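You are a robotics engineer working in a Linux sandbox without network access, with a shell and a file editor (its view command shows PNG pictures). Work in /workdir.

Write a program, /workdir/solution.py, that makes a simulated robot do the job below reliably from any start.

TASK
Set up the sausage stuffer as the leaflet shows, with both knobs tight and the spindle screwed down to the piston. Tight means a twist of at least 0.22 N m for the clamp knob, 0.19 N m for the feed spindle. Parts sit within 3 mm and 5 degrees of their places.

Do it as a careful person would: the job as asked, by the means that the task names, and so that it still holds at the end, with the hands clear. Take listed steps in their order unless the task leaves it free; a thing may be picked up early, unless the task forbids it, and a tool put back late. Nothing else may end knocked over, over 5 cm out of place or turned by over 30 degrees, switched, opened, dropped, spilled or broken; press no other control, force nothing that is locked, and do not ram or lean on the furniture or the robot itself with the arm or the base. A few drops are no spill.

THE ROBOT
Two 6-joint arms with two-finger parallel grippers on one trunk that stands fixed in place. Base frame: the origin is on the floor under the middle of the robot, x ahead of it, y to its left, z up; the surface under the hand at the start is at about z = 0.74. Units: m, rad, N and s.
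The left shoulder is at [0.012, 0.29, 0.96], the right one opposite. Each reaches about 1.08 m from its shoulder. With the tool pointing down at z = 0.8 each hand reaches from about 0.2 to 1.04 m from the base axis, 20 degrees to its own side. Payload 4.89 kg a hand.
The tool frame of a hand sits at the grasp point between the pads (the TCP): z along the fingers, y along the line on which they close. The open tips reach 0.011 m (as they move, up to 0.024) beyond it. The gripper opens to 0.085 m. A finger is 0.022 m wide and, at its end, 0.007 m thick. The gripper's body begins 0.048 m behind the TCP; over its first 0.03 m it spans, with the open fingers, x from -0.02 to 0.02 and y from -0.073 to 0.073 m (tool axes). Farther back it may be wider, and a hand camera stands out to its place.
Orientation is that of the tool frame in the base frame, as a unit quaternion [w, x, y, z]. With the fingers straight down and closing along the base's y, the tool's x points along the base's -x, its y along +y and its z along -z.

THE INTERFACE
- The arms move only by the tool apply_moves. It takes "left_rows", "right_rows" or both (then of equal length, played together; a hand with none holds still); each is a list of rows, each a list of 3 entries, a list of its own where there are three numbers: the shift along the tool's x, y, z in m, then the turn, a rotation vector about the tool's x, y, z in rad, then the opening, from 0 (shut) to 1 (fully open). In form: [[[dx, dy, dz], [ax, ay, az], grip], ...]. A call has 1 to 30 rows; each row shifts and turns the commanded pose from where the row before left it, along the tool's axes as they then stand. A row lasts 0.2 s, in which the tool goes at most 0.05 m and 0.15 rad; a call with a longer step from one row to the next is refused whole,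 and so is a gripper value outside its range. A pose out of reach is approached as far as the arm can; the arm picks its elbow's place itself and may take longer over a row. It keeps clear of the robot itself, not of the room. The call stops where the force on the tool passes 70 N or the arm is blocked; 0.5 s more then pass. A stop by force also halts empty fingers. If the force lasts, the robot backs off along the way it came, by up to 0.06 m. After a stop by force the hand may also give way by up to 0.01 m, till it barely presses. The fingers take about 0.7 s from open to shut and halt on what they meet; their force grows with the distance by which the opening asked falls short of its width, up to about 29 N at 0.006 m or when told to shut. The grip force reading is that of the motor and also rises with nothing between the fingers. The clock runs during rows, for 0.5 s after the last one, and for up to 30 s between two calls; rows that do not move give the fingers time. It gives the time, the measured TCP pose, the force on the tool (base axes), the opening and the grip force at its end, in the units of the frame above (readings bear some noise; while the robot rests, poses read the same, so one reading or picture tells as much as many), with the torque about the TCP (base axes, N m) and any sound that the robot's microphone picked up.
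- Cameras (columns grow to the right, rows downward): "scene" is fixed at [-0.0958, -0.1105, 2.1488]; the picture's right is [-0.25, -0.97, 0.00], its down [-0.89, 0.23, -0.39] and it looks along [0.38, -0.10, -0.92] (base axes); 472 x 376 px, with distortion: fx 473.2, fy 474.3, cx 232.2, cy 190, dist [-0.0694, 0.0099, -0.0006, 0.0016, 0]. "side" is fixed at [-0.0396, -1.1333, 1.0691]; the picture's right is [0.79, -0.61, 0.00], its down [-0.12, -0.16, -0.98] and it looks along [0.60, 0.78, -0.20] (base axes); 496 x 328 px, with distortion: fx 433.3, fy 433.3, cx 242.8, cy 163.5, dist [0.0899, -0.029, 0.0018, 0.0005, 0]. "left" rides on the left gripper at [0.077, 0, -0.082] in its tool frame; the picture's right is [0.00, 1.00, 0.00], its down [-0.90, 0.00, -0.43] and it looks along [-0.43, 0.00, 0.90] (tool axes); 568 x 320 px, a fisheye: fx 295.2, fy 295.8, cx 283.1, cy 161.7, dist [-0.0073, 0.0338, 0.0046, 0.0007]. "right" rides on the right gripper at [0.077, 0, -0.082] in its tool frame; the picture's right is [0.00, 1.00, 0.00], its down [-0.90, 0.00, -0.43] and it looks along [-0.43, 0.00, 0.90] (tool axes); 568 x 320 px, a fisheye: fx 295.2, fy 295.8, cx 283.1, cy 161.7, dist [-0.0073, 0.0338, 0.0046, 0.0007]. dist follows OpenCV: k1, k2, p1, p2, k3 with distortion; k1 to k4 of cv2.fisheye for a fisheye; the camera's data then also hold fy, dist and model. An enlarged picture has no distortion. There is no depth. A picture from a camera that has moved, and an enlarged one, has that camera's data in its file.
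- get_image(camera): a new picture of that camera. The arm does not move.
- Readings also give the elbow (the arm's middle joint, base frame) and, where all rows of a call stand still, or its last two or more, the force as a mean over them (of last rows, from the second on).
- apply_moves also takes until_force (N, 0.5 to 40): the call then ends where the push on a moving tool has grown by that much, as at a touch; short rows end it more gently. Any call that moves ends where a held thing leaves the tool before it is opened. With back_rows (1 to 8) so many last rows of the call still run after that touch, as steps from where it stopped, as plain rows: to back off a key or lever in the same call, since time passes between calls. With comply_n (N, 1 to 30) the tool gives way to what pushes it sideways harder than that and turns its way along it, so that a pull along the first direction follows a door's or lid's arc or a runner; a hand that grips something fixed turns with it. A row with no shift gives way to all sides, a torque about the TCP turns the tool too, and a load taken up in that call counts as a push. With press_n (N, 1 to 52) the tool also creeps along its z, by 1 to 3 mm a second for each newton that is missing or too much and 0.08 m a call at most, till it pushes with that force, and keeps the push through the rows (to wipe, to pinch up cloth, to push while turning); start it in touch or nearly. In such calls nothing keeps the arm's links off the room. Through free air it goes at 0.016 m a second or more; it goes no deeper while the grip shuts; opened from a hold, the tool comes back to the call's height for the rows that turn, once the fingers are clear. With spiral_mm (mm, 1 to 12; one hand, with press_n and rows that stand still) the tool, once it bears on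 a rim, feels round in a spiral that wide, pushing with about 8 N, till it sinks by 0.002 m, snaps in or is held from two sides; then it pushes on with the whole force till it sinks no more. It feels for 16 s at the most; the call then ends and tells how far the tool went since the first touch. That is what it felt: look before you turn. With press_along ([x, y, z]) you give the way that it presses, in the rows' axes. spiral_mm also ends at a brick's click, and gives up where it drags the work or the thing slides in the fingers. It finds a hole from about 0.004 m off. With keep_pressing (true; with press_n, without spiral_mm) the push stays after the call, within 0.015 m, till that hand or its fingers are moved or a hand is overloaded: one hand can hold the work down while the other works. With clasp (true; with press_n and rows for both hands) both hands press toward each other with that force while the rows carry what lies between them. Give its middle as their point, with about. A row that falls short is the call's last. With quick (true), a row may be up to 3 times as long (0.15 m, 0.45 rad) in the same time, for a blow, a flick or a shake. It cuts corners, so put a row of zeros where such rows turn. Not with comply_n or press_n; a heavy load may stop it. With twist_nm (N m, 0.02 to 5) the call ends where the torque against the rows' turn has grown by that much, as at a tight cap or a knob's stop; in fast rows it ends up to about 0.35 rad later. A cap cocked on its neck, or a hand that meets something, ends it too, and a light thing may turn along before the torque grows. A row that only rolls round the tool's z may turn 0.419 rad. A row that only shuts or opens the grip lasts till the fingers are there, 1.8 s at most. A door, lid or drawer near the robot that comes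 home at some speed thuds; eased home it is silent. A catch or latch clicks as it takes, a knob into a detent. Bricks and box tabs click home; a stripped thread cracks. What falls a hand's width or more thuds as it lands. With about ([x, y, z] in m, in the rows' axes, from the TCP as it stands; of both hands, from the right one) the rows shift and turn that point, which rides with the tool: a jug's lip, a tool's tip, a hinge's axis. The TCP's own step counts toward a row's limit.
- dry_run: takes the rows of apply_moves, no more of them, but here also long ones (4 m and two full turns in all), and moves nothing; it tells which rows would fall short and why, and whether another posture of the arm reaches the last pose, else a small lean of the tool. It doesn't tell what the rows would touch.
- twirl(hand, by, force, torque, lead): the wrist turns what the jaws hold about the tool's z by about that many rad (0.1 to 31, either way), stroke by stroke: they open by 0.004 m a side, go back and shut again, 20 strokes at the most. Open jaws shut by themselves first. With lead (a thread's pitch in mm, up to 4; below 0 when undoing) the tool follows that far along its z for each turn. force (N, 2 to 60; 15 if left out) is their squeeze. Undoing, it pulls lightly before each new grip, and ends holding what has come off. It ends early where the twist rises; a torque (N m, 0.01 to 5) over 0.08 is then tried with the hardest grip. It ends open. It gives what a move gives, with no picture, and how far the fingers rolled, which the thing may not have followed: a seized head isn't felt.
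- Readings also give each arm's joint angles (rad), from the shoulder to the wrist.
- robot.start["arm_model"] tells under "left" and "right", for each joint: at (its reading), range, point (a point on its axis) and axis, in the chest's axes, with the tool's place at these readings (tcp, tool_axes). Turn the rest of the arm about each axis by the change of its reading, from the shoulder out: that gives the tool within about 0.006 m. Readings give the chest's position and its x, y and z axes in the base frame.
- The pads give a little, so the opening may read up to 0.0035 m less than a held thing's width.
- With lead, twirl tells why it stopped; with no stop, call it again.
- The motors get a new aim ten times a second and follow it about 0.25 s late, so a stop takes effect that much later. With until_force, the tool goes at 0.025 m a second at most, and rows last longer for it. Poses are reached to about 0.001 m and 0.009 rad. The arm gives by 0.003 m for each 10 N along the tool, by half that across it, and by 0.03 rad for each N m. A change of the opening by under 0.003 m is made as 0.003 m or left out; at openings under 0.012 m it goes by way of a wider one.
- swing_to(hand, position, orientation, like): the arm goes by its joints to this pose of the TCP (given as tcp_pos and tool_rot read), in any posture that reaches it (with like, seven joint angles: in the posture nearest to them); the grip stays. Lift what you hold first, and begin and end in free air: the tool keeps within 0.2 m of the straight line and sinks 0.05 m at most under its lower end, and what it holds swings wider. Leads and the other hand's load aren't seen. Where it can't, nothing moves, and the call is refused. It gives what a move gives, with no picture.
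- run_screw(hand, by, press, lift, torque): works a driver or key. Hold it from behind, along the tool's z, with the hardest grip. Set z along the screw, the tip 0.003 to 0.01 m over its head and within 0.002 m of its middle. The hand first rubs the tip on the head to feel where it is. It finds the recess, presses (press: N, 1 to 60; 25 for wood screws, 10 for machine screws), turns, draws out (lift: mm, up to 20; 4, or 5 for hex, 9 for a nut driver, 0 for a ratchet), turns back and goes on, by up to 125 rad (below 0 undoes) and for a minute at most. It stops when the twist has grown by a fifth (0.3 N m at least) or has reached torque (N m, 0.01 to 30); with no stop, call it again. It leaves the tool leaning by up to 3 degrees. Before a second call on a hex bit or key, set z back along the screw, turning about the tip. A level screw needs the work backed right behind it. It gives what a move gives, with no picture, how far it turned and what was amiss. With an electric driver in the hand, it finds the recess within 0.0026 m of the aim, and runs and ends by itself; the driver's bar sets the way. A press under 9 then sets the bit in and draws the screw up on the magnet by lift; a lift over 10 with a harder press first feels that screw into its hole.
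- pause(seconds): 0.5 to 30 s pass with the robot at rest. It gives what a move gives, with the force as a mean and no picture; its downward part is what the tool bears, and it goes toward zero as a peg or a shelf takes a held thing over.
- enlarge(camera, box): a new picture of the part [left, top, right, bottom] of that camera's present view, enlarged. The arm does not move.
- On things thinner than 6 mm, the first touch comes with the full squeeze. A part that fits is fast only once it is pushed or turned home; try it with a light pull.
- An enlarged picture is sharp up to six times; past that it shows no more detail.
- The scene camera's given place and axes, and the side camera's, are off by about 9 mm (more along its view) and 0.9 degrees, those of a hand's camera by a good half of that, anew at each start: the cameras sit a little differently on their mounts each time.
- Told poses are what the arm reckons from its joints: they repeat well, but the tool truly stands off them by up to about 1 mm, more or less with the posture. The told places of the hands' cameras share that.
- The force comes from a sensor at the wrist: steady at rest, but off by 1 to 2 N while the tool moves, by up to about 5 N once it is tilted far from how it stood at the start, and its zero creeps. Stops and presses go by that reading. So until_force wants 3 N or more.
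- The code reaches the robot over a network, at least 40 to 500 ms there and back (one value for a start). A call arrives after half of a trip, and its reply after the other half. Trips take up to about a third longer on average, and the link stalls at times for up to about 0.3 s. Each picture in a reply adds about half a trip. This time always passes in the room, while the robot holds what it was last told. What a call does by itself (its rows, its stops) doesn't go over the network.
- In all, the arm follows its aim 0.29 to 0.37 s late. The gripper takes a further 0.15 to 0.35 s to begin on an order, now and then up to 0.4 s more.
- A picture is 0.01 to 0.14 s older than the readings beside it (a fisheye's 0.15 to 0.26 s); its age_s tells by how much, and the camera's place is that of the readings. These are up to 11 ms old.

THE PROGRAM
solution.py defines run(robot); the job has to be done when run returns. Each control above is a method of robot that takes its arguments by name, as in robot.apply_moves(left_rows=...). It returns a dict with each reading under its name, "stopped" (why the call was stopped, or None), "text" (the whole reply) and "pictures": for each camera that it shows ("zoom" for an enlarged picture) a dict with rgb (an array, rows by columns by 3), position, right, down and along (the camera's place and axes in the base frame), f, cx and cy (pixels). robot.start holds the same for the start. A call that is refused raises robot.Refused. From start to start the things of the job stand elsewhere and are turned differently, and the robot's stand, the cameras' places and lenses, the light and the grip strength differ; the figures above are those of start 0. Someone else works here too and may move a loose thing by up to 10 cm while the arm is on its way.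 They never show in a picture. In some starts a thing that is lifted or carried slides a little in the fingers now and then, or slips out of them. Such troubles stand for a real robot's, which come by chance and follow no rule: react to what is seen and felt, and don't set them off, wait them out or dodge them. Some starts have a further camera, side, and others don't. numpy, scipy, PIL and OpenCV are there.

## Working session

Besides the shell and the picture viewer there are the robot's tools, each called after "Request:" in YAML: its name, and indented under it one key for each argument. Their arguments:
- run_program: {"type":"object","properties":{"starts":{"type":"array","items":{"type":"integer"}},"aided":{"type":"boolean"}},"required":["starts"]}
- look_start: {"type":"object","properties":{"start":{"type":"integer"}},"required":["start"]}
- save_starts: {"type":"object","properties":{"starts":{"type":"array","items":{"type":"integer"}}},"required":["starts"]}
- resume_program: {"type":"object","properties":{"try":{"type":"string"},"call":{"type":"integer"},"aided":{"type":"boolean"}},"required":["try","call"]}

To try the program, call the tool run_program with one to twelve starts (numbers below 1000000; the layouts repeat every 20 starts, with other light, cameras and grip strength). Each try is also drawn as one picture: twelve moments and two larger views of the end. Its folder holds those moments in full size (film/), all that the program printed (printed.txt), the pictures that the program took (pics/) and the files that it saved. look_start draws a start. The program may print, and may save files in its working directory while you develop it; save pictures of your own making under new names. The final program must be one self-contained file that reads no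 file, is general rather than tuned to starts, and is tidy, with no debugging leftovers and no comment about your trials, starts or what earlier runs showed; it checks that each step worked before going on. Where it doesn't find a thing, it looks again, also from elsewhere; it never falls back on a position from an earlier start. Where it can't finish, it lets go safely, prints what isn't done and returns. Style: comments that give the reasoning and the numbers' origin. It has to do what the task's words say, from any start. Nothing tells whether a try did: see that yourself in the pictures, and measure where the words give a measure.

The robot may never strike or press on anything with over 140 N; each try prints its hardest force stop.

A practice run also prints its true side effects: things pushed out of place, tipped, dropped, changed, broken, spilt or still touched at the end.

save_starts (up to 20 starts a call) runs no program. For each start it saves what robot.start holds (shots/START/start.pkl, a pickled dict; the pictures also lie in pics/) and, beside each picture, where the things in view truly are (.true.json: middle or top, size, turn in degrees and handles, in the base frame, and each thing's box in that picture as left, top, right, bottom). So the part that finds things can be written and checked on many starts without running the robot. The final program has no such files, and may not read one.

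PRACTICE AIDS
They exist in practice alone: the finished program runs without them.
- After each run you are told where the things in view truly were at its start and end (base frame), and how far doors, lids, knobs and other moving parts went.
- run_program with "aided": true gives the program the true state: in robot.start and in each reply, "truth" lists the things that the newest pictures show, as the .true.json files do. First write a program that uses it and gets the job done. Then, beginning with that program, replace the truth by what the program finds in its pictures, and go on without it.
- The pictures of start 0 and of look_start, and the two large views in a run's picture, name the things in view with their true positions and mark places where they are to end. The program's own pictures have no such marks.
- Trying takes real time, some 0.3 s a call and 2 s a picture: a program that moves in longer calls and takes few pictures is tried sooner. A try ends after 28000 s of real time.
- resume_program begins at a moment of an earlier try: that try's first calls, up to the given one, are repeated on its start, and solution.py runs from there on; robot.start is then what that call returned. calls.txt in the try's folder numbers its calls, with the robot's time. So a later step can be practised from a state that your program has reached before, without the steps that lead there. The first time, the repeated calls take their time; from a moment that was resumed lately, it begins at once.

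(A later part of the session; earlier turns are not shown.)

```bash
cd /workdir && cat b.sh && cat src/a_base.py src/b0_solid.py src/b1_models.py
```

```text
#!/bin/bash
# build: b.sh [dev main]
cd /workdir
if [ -z "$1" ]; then cat src/*.py > solution.py; else cat src/*.py dev/rec.py "$@" > solution.py; fi
python3 -m py_compile solution.py && wc -l solution.py
import itertools
import math

import cv2
import numpy as np
from scipy.ndimage import map_coordinates
from scipy.spatial import ConvexHull
from scipy.spatial.transform import Rotation

MM = 1e-3
DEG = math.pi / 180
EX, EY, EZ = np.eye(3)


class Failed(Exception):
    """A step could not be done; the text says what is missing."""


# ----------------------------------------------------------------------------
# Poses (4x4 matrices)
# ----------------------------------------------------------------------------

def unit(v):
    v = np.asarray(v, float)
    return v / np.maximum(np.linalg.norm(v, axis=-1, keepdims=True), 1e-12)


def pose(position=(0, 0, 0), axes=None):
    T = np.eye(4)
    T[:3, 3] = position
    if axes is not None:
        T[:3, :3] = axes
    return T


def shift(x=0.0, y=0.0, z=0.0):
    return pose((x, y, z))


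def turn(vector):
    return pose(axes=cv2.Rodrigues(np.asarray(vector, float))[0])


def rotvec(T):
    return Rotation.from_matrix(T[:3, :3]).as_rotvec()


def inv(T):
    return pose(-T[:3, :3].T @ T[:3, 3], T[:3, :3].T)


def apply(T, points):
    return np.asarray(points, float) @ T[:3, :3].T + T[:3, 3]


def moved(T, vector):
    """T shifted along the base's axes."""
    return pose(vector) @ T


def upright(position, yaw=0.0):
    return pose(position) @ turn(EZ * yaw)


def yaw_of(T):
    return math.atan2(T[1, 0], T[0, 0])


def frame_from(position, z, x):
    """The pose with this z axis whose x axis is as near to x as can be."""
    z = unit(z)
    y = unit(np.cross(z, x))
    return pose(position, np.column_stack([np.cross(y, z), y, z]))


def tool_down(position, yaw):
    """Fingers straight down; yaw is the bearing of the side that carries the camera."""
    return frame_from(position, -EZ, (math.cos(yaw), math.sin(yaw), 0))


def angle_between(a, b):
    return math.acos(np.clip(unit(a) @ unit(b), -1, 1))


def swing(a, b):
    """Rotation vector of the shortest turn from direction a to direction b."""
    return unit(np.cross(a, b)) * angle_between(a, b)


def wrap(angle, period=2 * math.pi):
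    return (angle + period / 2) % period - period / 2


def gap_between(A, B):
    """Distance and angle between two poses."""
    return np.linalg.norm(A[:3, 3] - B[:3, 3]), np.linalg.norm(rotvec(inv(A) @ B))


# ----------------------------------------------------------------------------
# Shapes. Everything is a list of convex solids; the same solids give the
# outlines to fit, tell what hides what, and keep the hands clear of things.
# ----------------------------------------------------------------------------

class Solid:
    """A convex piece. `look` names the contrast at its outline (see CONTRAST); None means it is not fitted."""

    def __init__(self, corners_mm, look=None):
        self.corners = np.array(corners_mm, float) * MM
        self.look = look
        self.planes = np.unique(ConvexHull(self.corners).equations.round(7), axis=0)
        self.middle = self.corners.mean(0)
        self.radius = np.linalg.norm(self.corners - self.middle, axis=1).max()

    def distance(self, points):
        """A lower bound of each point's distance from the solid; negative inside."""
        return (points @ self.planes[:, :3].T + self.planes[:, 3]).max(1)

    def entry(self, eye, points):
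        """Where the rays from the eye to the points enter the solid (1 is at the point); inf if they miss it."""
        height = self.planes[:, :3] @ eye + self.planes[:, 3]
        rate = (points - eye) @ self.planes[:, :3].T
        crossing = -height / np.where(np.abs(rate) < 1e-12, 1e-12, rate)
        near = np.where(rate < 0, crossing, -np.inf).max(1)
        far = np.where(rate >= 0, crossing, np.inf).min(1)
        return np.where((near < far) & (far > 0), near, np.inf)


def box(x, y, z, look=None):
    return Solid(list(itertools.product(x, y, z)), look)


def rings(profile, sides=40, at=(0, 0)):
    """Corners of a body of revolution about z, from (radius, z) pairs."""
    a = np.arange(sides) * 2 * math.pi / sides
    return np.vstack([np.column_stack([at[0] + r * np.cos(a), at[1] + r * np.sin(a), np.full(sides, z)]) for r, z in profile])


def lathe(profile, look=None, sides=40, at=(0, 0)):
    return Solid(rings(profile, sides, at), look)


def disc(radius, z, look, at=(0, 0)):
    """A round mark or a hole's mouth, lying on a face at height z."""
    return lathe([(radius, z), (radius, z + 0.05)], look, at=at)


# The parts' measures (mm) come from enlarged pictures taken from several sides.

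# Frame: origin on the table under the seat's axis, x along the posts, the outlet toward -y.
PLATE_TOP, SEAT_TOP, SHOULDER, STUD_TOP, POST_X = 15, 51, 162, 188, 70
SLOT_Y, SLOT_TOP = -72.1, 50    # middle of the outlet's slot, which is 37.6 x 5.1 mm


def frame_shape():
    bevel = [(0, 1, 1), (1, 0, 1), (1, 1, 0), (0.3, 1, 0.3), (1, 0.3, 0.3), (0.3, 0.3, 1), (0.42, 0.42, 0.42)]
    plate = [(sx * (99.6 - 3.4 * u), -4.95 + sy * (79.6 - 3.4 * v), 9.2 + sz * (5.8 - 3.4 * w))
             for sx, sy, sz in itertools.product((-1, 1), repeat=3) for u, v, w in bevel]
    shape = [Solid(plate, "red"),
             box((32, 92), (-70.1, -50.1), (PLATE_TOP, PLATE_TOP + 0.1), "bright"),     # label
             lathe([(46.5, PLATE_TOP), (46.5, SEAT_TOP - 0.3)]),
             disc(46.85, SEAT_TOP + 0.2, "bright"),
             lathe([(39, SEAT_TOP + 0.4), (39, 57), (36, 59.8)]),                        # spigot inside the barrel
             disc(10.9, 59.9, "dark"),
             box((-24, 24), (-79, -44), (PLATE_TOP, SLOT_TOP))]                          # outlet
    for at in ((POST_X, 0), (-POST_X, 0)):
        shape += [disc(12, 20.8, "bright", at),
                  lathe([(7.8, 21), (7.8, SHOULDER - 0.6)], sides=16, at=at),
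                  disc(8, SHOULDER - 0.3, "white", at),
                  lathe([(3.9, SHOULDER), (3.9, STUD_TOP - 1.5), (2.9, STUD_TOP - 0.5)], "steel", 16, at)]
    return shape


def horn_shape():
    """Origin in the middle of the flange's back, z toward the tip."""
    flange = [(sx * a, sy * b, z) for sx in (-1, 1) for sy in (-1, 1) for a, b in ((18, 15), (15, 18)) for z in (0, 3.6)]
    return [Solid(flange, "white"), lathe([(11.7, 3.6), (8.5, 53)], "white"), lathe([(8.5, 53), (8.05, 112)], "white")]


def spindle_shape():
    """Origin at the screw's tip, z toward the hub, x along the handle."""
    bar = rings([(4, 0)], 16)[:, :2]
    return [lathe([(15, 84), (15, 106.5), (13.5, 108)], "black"), lathe([(5, 0), (6.3, 1.5), (6.3, 84)], "steel", 24),
            *(Solid([(side * x, y, 97.5 + z) for x in (14, 50) for y, z in bar], "steel") for side in (-1, 1))]


# The other parts have their origins in the middle of their undersides.
SHAPES = {
    "frame": frame_shape(),
    "horn": horn_shape(),
    "spindle": spindle_shape(),
    "barrel": [lathe([(42.5, 0), (42.5, 99.5)]), disc(43, 99.9, "white"), disc(40.85, 100, "red")],
    "piston": [lathe([(37, 0), (39.5, 3), (39.5, 15), (38.5, 16)], "white"), lathe([(13, 16), (13, 31), (12, 32)])],
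    "bridge": [box((-88, 88), (-17, 17), (0.3, 13.7), "red"), disc(14.1, 14.3, "brass"), disc(7.45, 14.5, "bore"),
               disc(4.75, 13.8, "hole", (POST_X, 0)), disc(4.75, 13.8, "hole", (-POST_X, 0))],
    "knob": [lathe([(17.05, 7.7), (17.05, 20)], "black", 8), lathe([(9, 0), (9, 7.7)], sides=16)],
    "board": [box((-110, 110), (-45, 45), (0, 8), "blue"), lathe([(16, 8), (16, 38)], sides=16, at=(85, 0))],
    "leaflet": [Solid([(x, y, z) for y in (-210, 210) for x, z in ((0, 0), (125, 265), (193, 0))])],
}


def fingertips(gap):
    """How far the tips reach beyond the TCP: 24 mm when shut and 11 mm when open, on the arc of 57 mm links."""
    return -0.033 + math.sqrt(0.057 ** 2 - (gap / 2 - 0.006) ** 2)


def hand_boxes(gap):
    """The gripper as boxes in the tool's axes (mm): pad, carrier and links of each finger, then body and camera."""
    tip, half = fingertips(gap) / MM, gap / 2 / MM
    boxes = []
    for side in (-1, 1):
        boxes += [((-11, 11), (side * half, side * (half + 7)), (tip - 10, tip)),
                  ((-11, 11), (side * half, side * (half + 12)), (tip - 38, tip - 9)),
                  ((-19, 19), (side * min(half, 20), side * min(half + 42, 73)), (-78, tip - 38))]
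    return boxes + [((-38, 38), (-45, 45), (-145, -72)), ((38, 104), (-22, 22), (-135, -76))]
```

```bash
cd /workdir && cat src/b_arm.py src/c_cam.py src/d_fit.py
```

```text
# ----------------------------------------------------------------------------
# Arms
# ----------------------------------------------------------------------------

MAX_GAP = 0.085
ROW_TURN = 0.14         # rad a row; the interface allows 0.15
ROW_ROLL = 0.40         # rad a row about the tool's z alone; it allows 0.419
JOINT_MARGIN = 0.06     # rad kept from the ends of the joints' ranges


class Kinematics:
    """The arm's joints, from robot.start["arm_model"], to tell beforehand what is in reach."""

    def __init__(self, model, chest):
        self.used = [i for i, (low, high) in enumerate(model["range"]) if high > low]
        self.at = np.array(model["at"])[self.used]
        self.low, self.high = np.array(model["range"])[self.used].T
        self.points = apply(chest, np.array(model["point"])[self.used])
        self.axes = unit(np.array(model["axis"])[self.used]) @ chest[:3, :3].T
        x, _, z = np.array(model["tool_axes"])
        self.tool = chest @ frame_from(model["tcp"], z, x)

    def forward(self, q):
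        """The tool's pose, and a point and the direction of each joint's axis."""
        T, points, axes = np.eye(4), [], []
        for point, axis, angle in zip(self.points, self.axes, q - self.at):
            points.append(T[:3, :3] @ point + T[:3, 3])
            axes.append(T[:3, :3] @ axis)
            step = turn(axis * angle)
            step[:3, 3] = point - step[:3, :3] @ point
            T = T @ step
        return T @ self.tool, np.array(points), np.array(axes)

    def solve(self, goal, q):
        """Joint angles near q that reach the goal, or None."""
        q = np.array(q, float)
        for _ in range(30):
            T, points, axes = self.forward(q)
            miss = np.r_[goal[:3, 3] - T[:3, 3], cv2.Rodrigues(goal[:3, :3] @ T[:3, :3].T)[0].ravel()]
            if np.abs(miss).max() < 1e-3:
                return q
            J = np.vstack([np.cross(axes, T[:3, 3] - points).T, axes.T])
            step = np.linalg.solve(J.T @ J + 1e-4 * np.eye(6), J.T @ miss)
            q += step / max(1.0, np.abs(step).max() / 0.5)
        return None

    def allowed(self, q):
        """Inside the ranges, with the elbow bent and the wrist's axes well apart."""
        return (q is not None and (q > self.low + JOINT_MARGIN).all() and (q < self.high - JOINT_MARGIN).all()
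                and q[2] > 0.3 and abs(math.sin(q[4])) > 0.3)

    def follow(self, poses, q):
        """Joint angles at the end of a path, or None if some pose of it is out of reach."""
        for T in poses:
            q = self.solve(T, q)
            if not self.allowed(q):
                return None
        return q


def between(A, B, roll, fractions):
    """Poses on the straight way from A to B: the tool's z swings the short way while the tool rolls by `roll`."""
    lean = swing(A[:3, 2], B[:3, 2])
    return [pose(A[:3, 3] + s * (B[:3, 3] - A[:3, 3]), (turn(lean * s) @ A @ turn(EZ * roll * s))[:3, :3])
            for s in fractions]


def roll_between(A, B):
    return yaw_of(inv(turn(swing(A[:3, 2], B[:3, 2])) @ A) @ B)


class Arm:
    def __init__(self, robot, side):
        start = robot.start
        self.robot, self.side = robot, side
        chest = pose(start["chest position"], np.array(start["chest axes"]).T)
        self.joints = Kinematics(start["arm_model"][side], chest)
        self.grip = 1.0
        self.read(start)

    def read(self, reply):
        def value(name):
            return np.array(reply[f"{self.side}_{name}"], float)

        self.T = pose(value("tcp_pos"), Rotation.from_quat(np.roll(value("tool_rot"), -1)).as_matrix())
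        self.q = value("joint angles")[self.joints.used]
        self.force = value("mean force" if f"{self.side}_mean force" in reply else "contact_force")
        self.torque = value("torque")
        self.gap = float(value("finger_gap"))
        self.stopped = reply.get("stopped")
        self.reply = reply
        return reply

    @property
    def position(self):
        return self.T[:3, 3].copy()

    def route(self, goal, start=None, q=None):
        """The roll with which a straight move reaches the goal, and the joints there; None if none does."""
        start, q = (self.T, self.q) if start is None else (start, q)
        short = roll_between(start, goal)
        for roll in (short, short - math.copysign(2 * math.pi, short)):
            span = max(gap_between(start, goal)[0] / 0.15, angle_between(start[:3, 2], goal[:3, 2]) / 0.4, abs(roll) / 1.5)
            end = self.joints.follow(between(start, goal, roll, np.linspace(0, 1, int(span) + 2)[1:]), q)
            if end is not None:
                return roll, end
        return None

    def play(self, rows, **options):
        """Runs rows, 30 to a call, until one call is stopped."""
        for first in range(0, len(rows), 30):
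            self.read(self.robot.apply_moves(**{f"{self.side}_rows": rows[first:first + 30]}, **options))
            if self.stopped:
                break

    def row(self, step=np.eye(4)):
        return [[float(v) for v in step[:3, 3]], [float(v) for v in rotvec(step)], float(self.grip)]

    def rows_through(self, poses):
        return [self.row(inv(A) @ B) for A, B in zip([self.T] + poses, poses)]

    def move(self, goal, speed=0.04, rest=1, **options):
        """A straight move at `speed` m a row. It starts and ends gently, and rests for `rest` rows."""
        route = self.route(goal)
        if route is None:
            raise Failed(f"the {self.side} hand cannot reach {np.round(goal[:3, 3], 3)}")
        roll = route[0]
        angle = math.hypot(roll, angle_between(self.T[:3, 2], goal[:3, 2]))
        count = max(1, math.ceil(max(gap_between(self.T, goal)[0] / speed, angle / ROW_TURN)))
        steps = np.r_[1 / 3, 2 / 3, np.ones(count - 1), 2 / 3, 1 / 3] if count > 1 else np.ones(1)
        poses = between(self.T, goal, roll, np.cumsum(steps) / steps.sum())
        self.play(self.rows_through(poses) + [self.row()] * rest, **options)

    def set_gap(self, gap):
        """Drives the fingers to this opening (0 for the full grip) and waits for them."""
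        self.grip = float(np.clip(gap / MAX_GAP, 0, 1))
        self.play([self.row()] * 3)


# ----------------------------------------------------------------------------
# Pictures
# ----------------------------------------------------------------------------

def camera_pose(picture):
    return frame_from(picture["position"], picture["along"], picture["right"])


def lens_pixels(picture, rays):
    """Pixels of rays (camera axes) in a plain picture, through its lens's distortion."""
    x, y, z = np.asarray(rays, float).T
    k = picture["dist"]
    if picture["model"] == "fisheye":
        r = np.maximum(np.hypot(x, y), 1e-9)
        a = np.arctan2(r, z)
        scale = a * (1 + k[0] * a ** 2 + k[1] * a ** 4 + k[2] * a ** 6 + k[3] * a ** 8) / r
        u, v = x * scale, y * scale
    else:
        x, y = x / z, y / z
        r2 = x * x + y * y
        scale = 1 + k[0] * r2 + k[1] * r2 ** 2 + k[4] * r2 ** 3
        u = x * scale + 2 * k[2] * x * y + k[3] * (r2 + 2 * x * x)
        v = y * scale + k[2] * (r2 + 2 * y * y) + 2 * k[3] * x * y
    return np.column_stack([picture["f"] * u + picture["cx"], picture["fy"] * v + picture["cy"]])


# Colours are taken relative to the table's, which undoes each camera's cast. The blue-grey table then reads
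# (1, 1, 1) times its shading, and log(red / blue) is 0 on it and 0.18 on anything white, black or steel.

def warmth(r, g, b):
    return np.log((r + 0.05) / (b + 0.05))


def ramp(value, low, high):
    return np.clip((value - low) / (high - low), 0, 1)


# For each look, the quantities that are higher inside a piece than around it, scaled to about grey levels.
# Any one of them may show the edge: black plastic, for one, shines as bright as the table in glancing light.
CONTRAST = {
    "red": lambda r, g, b: [140 * (r - g)],
    "white": lambda r, g, b: [140 * g, 300 * (r - b)],
    "bright": lambda r, g, b: [140 * g],
    "dark": lambda r, g, b: [-140 * g],
    "black": lambda r, g, b: [-50 * (r + g + b), 25 * ramp(warmth(r, g, b), 0, 0.2)],
    "steel": lambda r, g, b: [45 * ramp(warmth(r, g, b), -0.02, 0.18)],
    "brass": lambda r, g, b: [140 * (g - b)],
    "bore": lambda r, g, b: [140 * (b - g)],
    "hole": lambda r, g, b: [140 * (0.5 * g - r)],
    "blue": lambda r, g, b: [140 * (b - r)],
}


class View:
    """An enlarged (pinhole) picture. `fix` leads from the camera's told pose to its true one."""

    def __init__(self, picture, fix=np.eye(4), hiders=(), table_colour=(1.0, 1.0, 1.0)):
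        self.rgb = cv2.GaussianBlur(picture["rgb"].astype(np.float32), (0, 0), 0.8) / np.float32(table_colour)
        self.f, self.centre = picture["f"], np.array([picture["cx"], picture["cy"]])
        self.size = np.array(self.rgb.shape[1::-1])
        self.told, self.fix = camera_pose(picture), fix
        self.hiders = list(hiders)

    @property
    def T(self):
        return self.told @ self.fix

    def pixels(self, rays):
        return self.f * rays[:, :2] / np.maximum(rays[:, 2:], 1e-3) + self.centre

    def project(self, points):
        return self.pixels(apply(inv(self.T), points))

    def holds(self, pixels, margin=0):
        return ((pixels >= margin) & (pixels <= self.size - 1 - margin)).all(-1)

    def colours(self, pixels):
        x, y = np.moveaxis(np.atleast_3d(pixels).astype(np.float32), -1, 0)
        return cv2.remap(self.rgb, x, y, cv2.INTER_LINEAR, borderMode=cv2.BORDER_REPLICATE)

    def open_pixels(self):
        """False where the hiders (the camera's own fingers) are in the way, with 15 px to spare."""
        u, v = np.meshgrid(*(np.linspace(0, n - 1, n // 8) for n in self.size))
        rays = np.column_stack([(np.column_stack([u.ravel(), v.ravel()]) - self.centre) / self.f, np.ones(u.size)])
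        free = np.ones(u.size, bool)
        for shape, place in self.hiders:
            there = apply(inv(place) @ self.T, np.vstack([np.zeros(3), rays]))
            for solid in shape:
                free &= np.isinf(solid.entry(there[0], there[1:]))
        free = cv2.erode(free.reshape(u.shape).astype(np.uint8), np.ones((5, 5), np.uint8))
        return cv2.resize(free, tuple(self.size), interpolation=cv2.INTER_NEAREST)

    def outline(self, shape, T, spacing=5.0):
        """Visible outline points of a shape at T: in its own axes, their outward normals, their solids' numbers."""
        to_camera = inv(self.T) @ T
        points, normals, owners = [np.zeros((0, 3))], [np.zeros((0, 2))], [np.zeros(0, int)]
        for number, solid in enumerate(shape):
            rays = apply(to_camera, solid.corners)
            if solid.look is None or rays[:, 2].min() < 0.02:
                continue
            flat = self.pixels(rays)
            loop = cv2.convexHull(flat.astype(np.float32), returnPoints=False).ravel()
            sides = flat[np.roll(loop, -1)] - flat[loop]
            lengths = np.linalg.norm(sides, axis=1)
            ends = np.cumsum(lengths)
            count = int(np.clip(ends[-1] / spacing, 16, 400))
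            along = (np.arange(count) + 0.5) * ends[-1] / count
            k = np.searchsorted(ends, along)
            back = ((ends[k] - along) / lengths[k])[:, None]
            points.append(solid.corners[loop[k]] * back + solid.corners[np.roll(loop, -1)[k]] * (1 - back))
            normals.append(unit(sides[k][:, ::-1] * (1, -1)))
            owners.append(np.full(count, number))
        points, normals, owners = np.vstack(points), np.vstack(normals), np.concatenate(owners)
        seen = self.holds(self.pixels(apply(to_camera, points)), 3)
        points, normals, owners = points[seen], normals[seen], owners[seen]

        # A point is left out behind any solid, and in front of one that looks the same.
        eye = inv(to_camera)[:3, 3]
        seen = np.ones(len(points), bool)
        looks = np.array([str(solid.look) for solid in shape])[owners]
        limit = 1 - 0.7 * MM / np.linalg.norm(points - eye, axis=1)
        for number, solid in enumerate(shape):
            entry = solid.entry(eye, points)
            seen &= (owners == number) | ((entry > limit) & ((looks != solid.look) | np.isinf(entry)))
        for other, place in self.hiders:
            there = apply(inv(place) @ T, np.vstack([eye, points]))
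            for solid in other:
                seen &= solid.entry(there[0], there[1:]) > limit
        return points[seen], normals[seen], owners[seen]

    def edges(self, shape, T, reach):
        """Looks up to `reach` m to both sides of the outline for each piece's kind of edge.

        Returns the outline's points, normals and owners, the edge's offset along the normal (px) and its strength.
        """
        points, normals, owners = self.outline(shape, T)
        if len(points) == 0:
            return points, normals, owners, np.zeros(0), np.zeros(0)
        rays = apply(inv(self.T) @ T, points)
        reach = max(2.5, reach * self.f / np.median(rays[:, 2]))
        steps = np.arange(-math.ceil(reach) - 2, math.ceil(reach) + 3)
        across = self.pixels(rays)[:, None] + steps[:, None] * normals[:, None]
        tangents = normals[:, None, ::-1] * (1, -1)
        colours = sum(self.colours(across + k * tangents) for k in (-1.5, 0, 1.5)) / 3
        fall, steps = np.zeros((len(points), len(steps) - 2)), steps[1:-1]
        for number in np.unique(owners):
            profiles = np.array(CONTRAST[shape[number].look](*np.moveaxis(colours[owners == number], -1, 0)))
            fall[owners == number] = (profiles[..., :-2] - profiles[..., 2:]).max(0)
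        peaks = (fall[:, 1:-1] >= fall[:, :-2]) & (fall[:, 1:-1] >= fall[:, 2:])
        merit = np.sqrt(np.maximum(fall[:, 1:-1], 0)) * peaks * np.exp(-0.5 * (steps[1:-1] / reach) ** 2)
        rows, best = np.arange(len(points)), merit.argmax(1) + 1
        before, top, after = (fall[rows, best + k] for k in (-1, 0, 1))
        offsets = steps[best] + np.clip(0.5 * (after - before) / np.maximum(2 * top - before - after, 1e-6), -0.5, 0.5)
        return points, normals, owners, offsets, np.where(merit.max(1) > 0, top, 0.0)


def twist(values):
    return pose(values[:3]) @ turn(values[3:])


def fit(shape, T, views, freedom, reach, camera_freedom=None):
    """Moves a shape from T until its outline lies on the pictures' edges.

    `freedom` is the spread allowed along and about the shape's own axes. With `camera_freedom`, the views' common
    camera correction is fitted too. Returns the pose and the share of the outline that found its edge.
    """
    first, first_fix = T, views[0].fix
    spread = np.r_[freedom, camera_freedom] if camera_freedom is not None else np.array(freedom, float)
    for stage in np.r_[reach * 0.72 ** np.arange(max(0, math.log(0.8 * MM / reach, 0.72))), [0.8 * MM] * 3]:
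        rows, offsets, weights, scales = [], [], [], []
        for view in views:
            points, normals, _, offset, strength = view.edges(shape, T, stage)
            to_camera = inv(view.T) @ T
            rays = apply(to_camera, points)
            slope = view.f / rays[:, 2:] * np.column_stack([normals, -(normals * rays[:, :2]).sum(1) / rays[:, 2]])
            own = slope @ to_camera[:3, :3]
            rows.append(np.hstack([own, np.cross(points, own), -slope, -np.cross(rays, slope)])[:, :len(spread)])
            offsets.append(offset)
            weights.append(np.clip((strength - 4) / 12, 0, 1))
            scales.append(np.maximum(0.7, 0.35 * stage * view.f / rays[:, 2]))
        J, offset, weight, scale = np.vstack(rows), *map(np.concatenate, (offsets, weights, scales))
        if weight.sum() < 10:
            return T, 0.0
        drift = np.concatenate([np.r_[D[:3, 3], rotvec(D)] for D in (inv(first) @ T, inv(first_fix) @ views[0].fix)])
        step = np.zeros(len(spread))
        for _ in range(4):
            # Neighbouring points err together, so each counts as good to only three times the robust scale.
            w = weight / (1 + ((offset - J @ step) / scale) ** 2) / (3 * scale) ** 2
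            step = np.linalg.solve(J.T @ (J * w[:, None]) + np.diag(spread ** -2.0),
                                   J.T @ (w * offset) - drift[:len(spread)] / spread ** 2)
        T = T @ twist(step[:6])
        if camera_freedom is not None:
            fix = views[0].fix @ twist(step[6:])
            for view in views:
                view.fix = fix
    return T, float(np.mean((weight > 0.3) & (np.abs(offset - J @ step) < 2 * scale)))
```

```bash
cd /workdir && cat src/e_find.py dev/rec.py dev/tools.py dev/m_survey.py; cat /tmp/t.py; ls runs | tail -20
```

```text
# ----------------------------------------------------------------------------
# Finding things: colour templates on a top view give candidates, and the
# outline fit confirms and refines them.
# ----------------------------------------------------------------------------

TABLE_Z = 0.74          # from the task's description


def lying(height, dip):
    """Rest pose of a long part whose z points along +x and down by `dip`, with its own x level."""
    return frame_from((0, 0, height), (math.cos(dip), 0, -math.sin(dip)), EY)


FLAT = (0.01, 0.01, 0.003, 0.003, 0.003, 0.2)       # stands flat on the table
ROUND = (0.01, 0.01, 0.003, 0.003, 0.003, 1e-4)     # the same, with no turn to be seen
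LOOSE = (0.008, 0.008, 0.008, 0.15, 0.15, 0.2)      # may lean on the drying board

# name: rest pose, height of its outline (m), turn after which its template repeats (degrees),
# colour of its surroundings, freedom in the fit
SEARCH = {
    "frame": (np.eye(4), 0.015, 180, "not red", FLAT),
    "barrel": (np.eye(4), 0.100, 0, "not red", ROUND),
    "bridge": (np.eye(4), 0.010, 180, "not red", FLAT),
    "piston": (np.eye(4), 0.012, 0, "ground", ROUND),
    "horn": (lying(0.020, 5 * DEG), 0.016, 360, "ground", LOOSE),
    "spindle": (lying(0.009, -4 * DEG), 0.014, 360, "ground", LOOSE),
    "knob": (np.eye(4), 0.014, 0, "ground", FLAT),
    "board": (np.eye(4), 0.006, 180, "not blue", FLAT),
}


def colour_maps(rgb):
    """How well each pixel (0 to 1) agrees with each look."""
    r, g, b = np.moveaxis(rgb, -1, 0)
    warm = warmth(r, g, b)
    red = ramp(np.log((r + 0.05) / (g + 0.05)), 0.25, 0.5)
    brass = ramp(np.log((g + 0.05) / (b + 0.05)), 0.4, 0.7)
    blue = ramp(-warm, 0.15, 0.3)
    ground = 1 - ramp(warm, 0.06, 0.12)
    neutral = (1 - ground) * (1 - red) * (1 - brass)
    return {"red": red, "not red": 1 - red, "blue": blue, "not blue": 1 - blue, "brass": brass,
            "ground": ground, "table": ground * (1 - blue), "steel": neutral, "bright": 1 - red,
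            "white": neutral * ramp(g, 0.7, 1.0), "black": neutral * (1 - ramp(g, 0.8, 1.2))}


class TopView:
    """The colour maps of a picture on a level plane, `cell` m to the pixel; rows run along y, columns along x."""

    def __init__(self, view, z, cell):
        corners = np.array([[u, v] for u in (0, view.size[0]) for v in (0, view.size[1])])
        rays = np.column_stack([(corners - view.centre) / view.f, np.ones(4)]) @ view.T[:3, :3].T
        eye = view.T[:3, 3]
        spots = eye[:2] + np.clip(rays[:, :2] * (eye[2] - z) / np.maximum(-rays[:, 2:], 0.05), -0.55, 0.55)
        self.corner, self.cell = spots.min(0), cell
        x, y = np.meshgrid(*(np.arange(low, high, cell) for low, high in zip(spots.min(0), spots.max(0))))
        pixels = view.project(np.column_stack([x.ravel(), y.ravel(), np.full(x.size, z)])).reshape(*x.shape, 2)
        self.known = cv2.remap(view.open_pixels(), *np.moveaxis(pixels.astype(np.float32), -1, 0), cv2.INTER_NEAREST) > 0
        self.maps = {look: np.where(self.known, values, np.float32(0.45))
                     for look, values in colour_maps(view.colours(pixels)).items()}

    def template(self, shape, T, around):
        """Masks by look for a shape seen from above; with `around`, also one for a band 6 to 14 mm outside it."""
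        half = int(max(np.linalg.norm(apply(T, solid.corners)[:, :2], axis=1).max() for solid in shape) / self.cell) + 9
        labels = np.zeros((2 * half + 1,) * 2, np.uint8)
        looks = [None] + sorted({solid.look for solid in shape if solid.look in self.maps})
        for solid in sorted(shape, key=lambda s: apply(T, s.corners)[:, 2].max()):
            flat = np.int32((apply(T, solid.corners)[:, :2] / self.cell + half) * 16)
            cv2.fillConvexPoly(labels, cv2.convexHull(flat), 1 + (looks.index(solid.look) if solid.look in looks else 0), shift=4)
        masks = [(look, labels == 1 + k) for k, look in enumerate(looks) if look]
        if around:
            away = cv2.distanceTransform(np.uint8(labels == 0), cv2.DIST_L2, 3) * self.cell
            masks.append((around, (away > 0.006) & (away < 0.014)))
        return [(look, np.float32(mask / mask.sum())) for look, mask in masks if mask.any()]

    def matches(self, shape, rest, yaws, around, count):
        """The best few (score, x and y, yaw), at least 3 cm apart."""
        scores = []
        for yaw in yaws:
            shares = [cv2.filter2D(self.maps[look], -1, mask, borderType=cv2.BORDER_CONSTANT)
                      for look, mask in self.template(shape, turn(EZ * yaw) @ rest, around)]
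            scores.append(np.prod(np.maximum(shares, 0), axis=0) ** (1 / len(shares)))
        best, which, found = np.max(scores, axis=0), np.argmax(scores, axis=0), []
        for _ in range(count):
            row, column = np.unravel_index(best.argmax(), best.shape)
            found.append((best[row, column], self.corner + self.cell * np.array([column, row]), yaws[which[row, column]]))
            cv2.circle(best, (int(column), int(row)), int(0.03 / self.cell), 0, -1)
        return found


def variants(name, T):
    """Poses that look alike in a template, and so all have to be tried in the fit."""
    if name in ("frame", "board"):
        return [T, T @ turn(EZ * math.pi)]
    if name == "knob":
        return [T @ turn(EZ * a * DEG) for a in (0, 15, 30)]
    if name == "horn":
        return [T @ turn(EZ * a * DEG) for a in (0, -20, 20, 45)]
    if name == "spindle":
        return [T @ turn(EZ * a * DEG) for a in (-12, 12)]
    return [T]


def best_fit(name, guesses, views, freedom, reach):
    return max((fit(SHAPES[name], T, views, freedom, reach) for T in guesses), key=lambda result: result[1])


def find(name, view, table_z):
    """All (quality, pose) of things of this name in the picture, the best first."""
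    rest, height, period, around, freedom = SEARCH[name]
    top = TopView(view, table_z + height, 0.004 if name in ("frame", "board") else 0.002)
    yaws = np.arange(0, max(period, 1), 10) * DEG
    found = []
    for score, spot, yaw in top.matches(SHAPES[name], rest, yaws, around, 4 if name == "knob" else 2):
        if score > 0.6:
            T, share = best_fit(name, variants(name, upright((*spot, table_z), yaw) @ rest), [view], freedom, 0.007)
            found.append((score * share, T, score, share))
    return sorted((item for item in found if item[0] > 0.3), key=lambda item: -item[0])


def find_leaflet(view, table_z):
    """(quality, pose) of the leaflet, by its lower edge: 0.42 m of white with table before it and beside it."""
    edge = [box((3, 11), (-205, 205), (0, 1), "steel"), box((-26, -6), (-210, 210), (0, 1), "ground"),
            *(box((-10, 4), (side * 222, side * 240), (0, 1), "table") for side in (-1, 1))]
    score, spot, yaw = TopView(view, table_z, 0.004).matches(edge, np.eye(4), np.arange(-45, 46, 2.5) * DEG, None, 1)[0]
    return score, upright((*spot, table_z), yaw)


# ---- development only ----
import pickle as _pk, sys as _sys, time as _time
class Rec:
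    """Logs all calls to log.txt"""
    def __init__(s, robot):
        s.r=robot; s.start=robot.start; s.Refused=robot.Refused; s.n=0; s.f=open('log.txt','w'); s.truth=robot.start.get('truth'); s.t=0
    def note(s,*a):
        print('   #',*a,file=s.f,flush=True)
    def __getattr__(s,name):
        fn=getattr(s.r,name)
        def call(**k):
            s.n+=1
            d={a:(len(b) if a.endswith('rows') and not isinstance(b,int) else (np.round(b,3).tolist() if isinstance(b,(list,float)) else b)) for a,b in k.items()}
            try: r=fn(**k)
            except Exception as e:
                print(s.n,name,d,'REFUSED',e,file=s.f,flush=True); raise
            side='left' if 'left_rows' in k or k.get('hand')=='left' else 'right'
            o=''
            if 't' in r:
                s.t=r['t']
                o=f"t={r['t']} p={r[side+'_tcp_pos']} F={r.get(side+'_mean force',r[side+'_contact_force'])} M={r[side+'_torque']} gap={r[side+'_finger_gap']} g={r[side+'_grasp_force']} q6={r[side+'_joint angles'][-1]}"
            ex=[l for l in r['text'].split('\n') if l and not l.startswith(('left_','right_','t:','chest','left joints allow','right joints allow')) and 'times; it has' not in l]
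            print(s.n,name,d,o,('STOP '+str(r['stopped'])) if r['stopped'] else '',' | '.join(ex),file=s.f,flush=True)
            if r.get('truth'): s.truth=r['truth']
            return r
        return call
    def true(s,name,k=0):
        l=[t for t in s.truth if name in t['name']]
        return l[k]
import sys,glob,pickle,json,os
_src=''.join(open(f).read() for f in sorted(glob.glob('/workdir/src/*.py')))
open('/tmp/lib.py','w').write(_src)
exec(compile(_src,'/tmp/lib.py','exec'))
from PIL import Image, ImageDraw
from scipy.optimize import least_squares
np.set_printoptions(precision=3,suppress=True,linewidth=170)
def overlay(view,items,reach=0.001,zoom=1,label=''):
    im=np.clip(view.rgb*([115,135,150] if view.rgb.max()<20 else 1),0,255).astype(np.uint8).copy()
    if zoom!=1: im=cv2.resize(im,None,fx=zoom,fy=zoom,interpolation=cv2.INTER_CUBIC)
    for shape,T in items:
        p,n,o,off,st=view.edges(shape,T,reach)
        if len(p)==0: continue
        for q,a,s in zip(view.project(apply(T,p)),off,st):
            c=(0,255,0) if s>8 and abs(a)<1.5 else (255,0,255)
            cv2.circle(im,tuple(int(round(((x+0.5)*zoom-0.5)*8)) for x in q),8,c,-1,cv2.LINE_AA,3)
    cv2.putText(im,str(label),(3,18),0,0.6,(255,255,0),2)
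    return im
def sheet(ims,out='/tmp/a.png',cols=3,s=None):
    ims=[Image.fromarray(i) for i in ims]
    if s: ims=[i.resize((s,int(s*i.height/i.width)),Image.LANCZOS) for i in ims]
    w=max(i.width for i in ims);h=max(i.height for i in ims)
    W=Image.new('RGB',(w*min(cols,len(ims)),h*((len(ims)+cols-1)//cols)))
    for k,i in enumerate(ims): W.paste(i,((k%cols)*w,(k//cols)*h))
    W.save(out)
def ortho(view,T,x,y,res):
    xs=np.arange(x[0],x[1],res); ys=np.arange(y[1],y[0],-res)
    X,Y=np.meshgrid(xs,ys); P=apply(T,np.stack([X,Y,X*0],-1).reshape(-1,3)*MM)
    im=np.clip(view.colours(view.project(P).reshape(len(ys),len(xs),2)),0,255).astype(np.uint8)
    return im
def fitdims(make,dims,free,poses,groups,reach=(3,2,1.2,0.8,0.8),posefree=(1,1,1,0,0,1),cams=None):
    """groups: list of (pose index, view). cams: list of lists of views sharing a fix."""
    dims=dict(dims); poses=list(poses); pf=np.array(posefree,bool); cams=cams or []
    for rc in reach:
        shape=make(**dims); obs=[]
        for pi,v in groups:
            p,n,o,off,st=v.edges(shape,poses[pi],rc*MM); k=st>8
            obs.append((pi,v,o[k],v.project(apply(poses[pi],p[k]))+n[k]*off[k,None]))
        fx0=[c[0].fix for c in cams]; cache={}
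        def unpack(x):
            d=dict(dims); d.update({k:dims[k]+x[i] for i,k in enumerate(free)}); i=len(free); P=[]
            for T in poses:
                t=np.zeros(6); t[pf]=x[i:i+pf.sum()]; i+=pf.sum(); P.append(T@twist(t*[MM,MM,MM,.01,.01,.01]))
            for c,f0 in zip(cams,fx0):
                f=f0@twist(x[i:i+6]*[MM,MM,MM,.003,.003,.003]); i+=6
                for v in c: v.fix=f
            return d,P
        def res(x):
            d,P=unpack(x); key=tuple(d.values())
            if key not in cache: cache[key]=make(**d)
            sh=cache[key]; out=[]
            for pi,v,o,t in obs:
                for j in np.unique(o):
                    fl=v.project(apply(P[pi],sh[j].corners)); lp=fl[cv2.convexHull(fl.astype(np.float32),returnPoints=False).ravel()]
                    sd=np.roll(lp,-1,0)-lp; ok=np.linalg.norm(sd,axis=1)>0.05; nn=unit(sd[ok][:,::-1]*(1,-1))
                    out.append((t[o==j]@nn.T-(lp[ok]*nn).sum(1)).max(1))
            return np.r_[np.concatenate(out),x*0.02]
        n=len(free)+pf.sum()*len(poses)+6*len(cams)
        def jac(x):
            r0=res(x); return np.column_stack([(res(x+0.05*e)-r0)/0.05 for e in np.eye(n)])
        r=least_squares(res,np.zeros(n),jac,loss='cauchy',f_scale=max(0.5,rc*0.6),max_nfev=4)
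        dims,poses=unpack(r.x)
    print('median res',np.median(np.abs(r.fun)),'n',len(r.fun)); print({k:round(float(v),2) for k,v in dims.items()})
    return dims,poses
def show(T): return np.r_[T[:3,3]*1000,rotvec(T)/DEG]

def tablecol(pics):
    X,Y=np.meshgrid(np.linspace(.45,.95,50),np.linspace(-.55,.45,100)); P=np.stack([X,Y,X*0+.74],-1).reshape(-1,3); c=[]
    for v in map(View,pics):
        px=v.project(P); px=px[v.holds(px)]; c.append(v.colours(px[None])[0])
    return np.median(np.vstack(c),0)
def truepose(t):
    return np.array(t['centre'])

def run(robot):
    R=Rec(robot); T0=[t for t in robot.start['truth']]
    arms={s:Arm(R,s) for s in('left','right')}
    mount={s:inv(arms[s].T)@camera_pose(robot.start['pictures'][s]) for s in arms}
    out=[]
    def keep(s,box,tag):
        a=arms[s]; r=R.enlarge(camera=s,box=box); p=dict(r['pictures']['zoom']); p.update(tag=tag,side=s,T=a.T.copy(),gap=a.gap)
        out.append(p)
    def shot(s,P,rad,tag):
        a=arms[s]; C=a.T@mount[s]; pc=apply(inv(C),P); pic=robot.start['pictures'][s]
        px=lens_pixels(pic,pc+rad*np.array([[1,0,0],[-1,0,0],[0,1,0],[0,-1,0]]))
        keep(s,[int(max(0,px[:,0].min())),int(max(0,px[:,1].min())),int(min(568,px[:,0].max())),int(min(320,px[:,1].max()))],tag)
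    L,Rr=arms['left'],arms['right']
    for a in (L,Rr): a.move(tool_down((a.position[0],a.position[1],1.2),math.pi),rest=0)
    for s,y in (('right',-0.28),('left',0.26)):
        for x in (0.72,0.48):
            arms[s].move(tool_down((x,y,1.2),math.pi),rest=2)
            keep(s,[40,0,330,215],'survey'); keep(s,[238,0,528,215],'survey')
    F=np.array([t for t in T0 if 'frame' in t['name']][0]['centre'])
    L.move(tool_down((0.42,max(0.28,F[1]+0.38),1.2),math.pi),rest=0)
    for s,names in (('right',('frame','horn','knob','spindle')),('left',('barrel','piston','bridge'))):
        a=arms[s]
        for t in T0:
            n=[n for n in names if n in t['name']]
            if not n: continue
            P=np.array(t['centre']); P[2]=0.76
            for yaw in ((180,70,-70) if n[0]=='frame' else (180,) if P[0]>0.45 else (100,)):
                h=np.array([math.cos(yaw*DEG),math.sin(yaw*DEG),0])
                try: a.move(tool_down(np.r_[(P+h*0.01)[:2],1.05],yaw*DEG),rest=2)
                except Failed as e: R.note(e); continue
                shot(s,P,0.16,n[0])
        if s=='right':
            a.move(tool_down((0.42,-0.6,1.2),math.pi),rest=0)
    _pk.dump((out,T0),open('views.pkl','wb'))
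exec(open('/workdir/dev/tools.py').read())
import time
np.set_printoptions(precision=2)
for s in map(int,sys.argv[1:]):
    V,T0=pickle.load(open(f'/workdir/runs/005_start{s}/views.pkl','rb'))
    tc={'right':tablecol(V[:4]),'left':tablecol(V[4:8])}
    hid=[box(*b) for b in hand_boxes(0.085)[:-1]]
    t0=time.time(); res={n:[] for n in SEARCH}; lf=[]
    for v in V[:8]:
        w=View(v,hiders=[(hid,v['T'])],table_colour=tc[v['side']])
        for n in SEARCH:
            for q,T,sc,sh in find(n,w,0.74):
                c=apply(T,np.vstack([x.corners for x in SHAPES[n]])); c=(c.min(0)+c.max(0))/2
                d=min(np.linalg.norm(c[:2]-t['centre'][:2]) for t in T0 if n in t['name'])
                res[n].append((d<0.035,round(float(sc),2),round(sh,2)))
        q,T=find_leaflet(w,0.74); lf.append((round(float(q),2),np.round(apply(T,[.096,0,0])[:2],2).tolist(),round(yaw_of(T)/DEG-90)))
    print('==',s,round(time.time()-t0),'s', 'leaf',sorted(lf)[::-1][:3],[(t['centre'][:2],t['yaw']) for t in T0 if 'leaf' in t['name']])
    for n in res:
        g=sorted([r[1:] for r in res[n] if r[0]],key=lambda r:-r[0]*r[1]); b=sorted([r[1:] for r in res[n] if not r[0]],key=lambda r:-r[0]*r[1])
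        print(f' {n} {g[0] if g else None}x{len(g)}',f'BAD{b[0]}' if b else '',end=';')
    print()
002_start0
003_start0
004_start0
005_start0
005_start1
005_start14
005_start17
005_start2
005_start3
005_start4
005_start5
005_start6
005_start7
005_start8
005_start9
```

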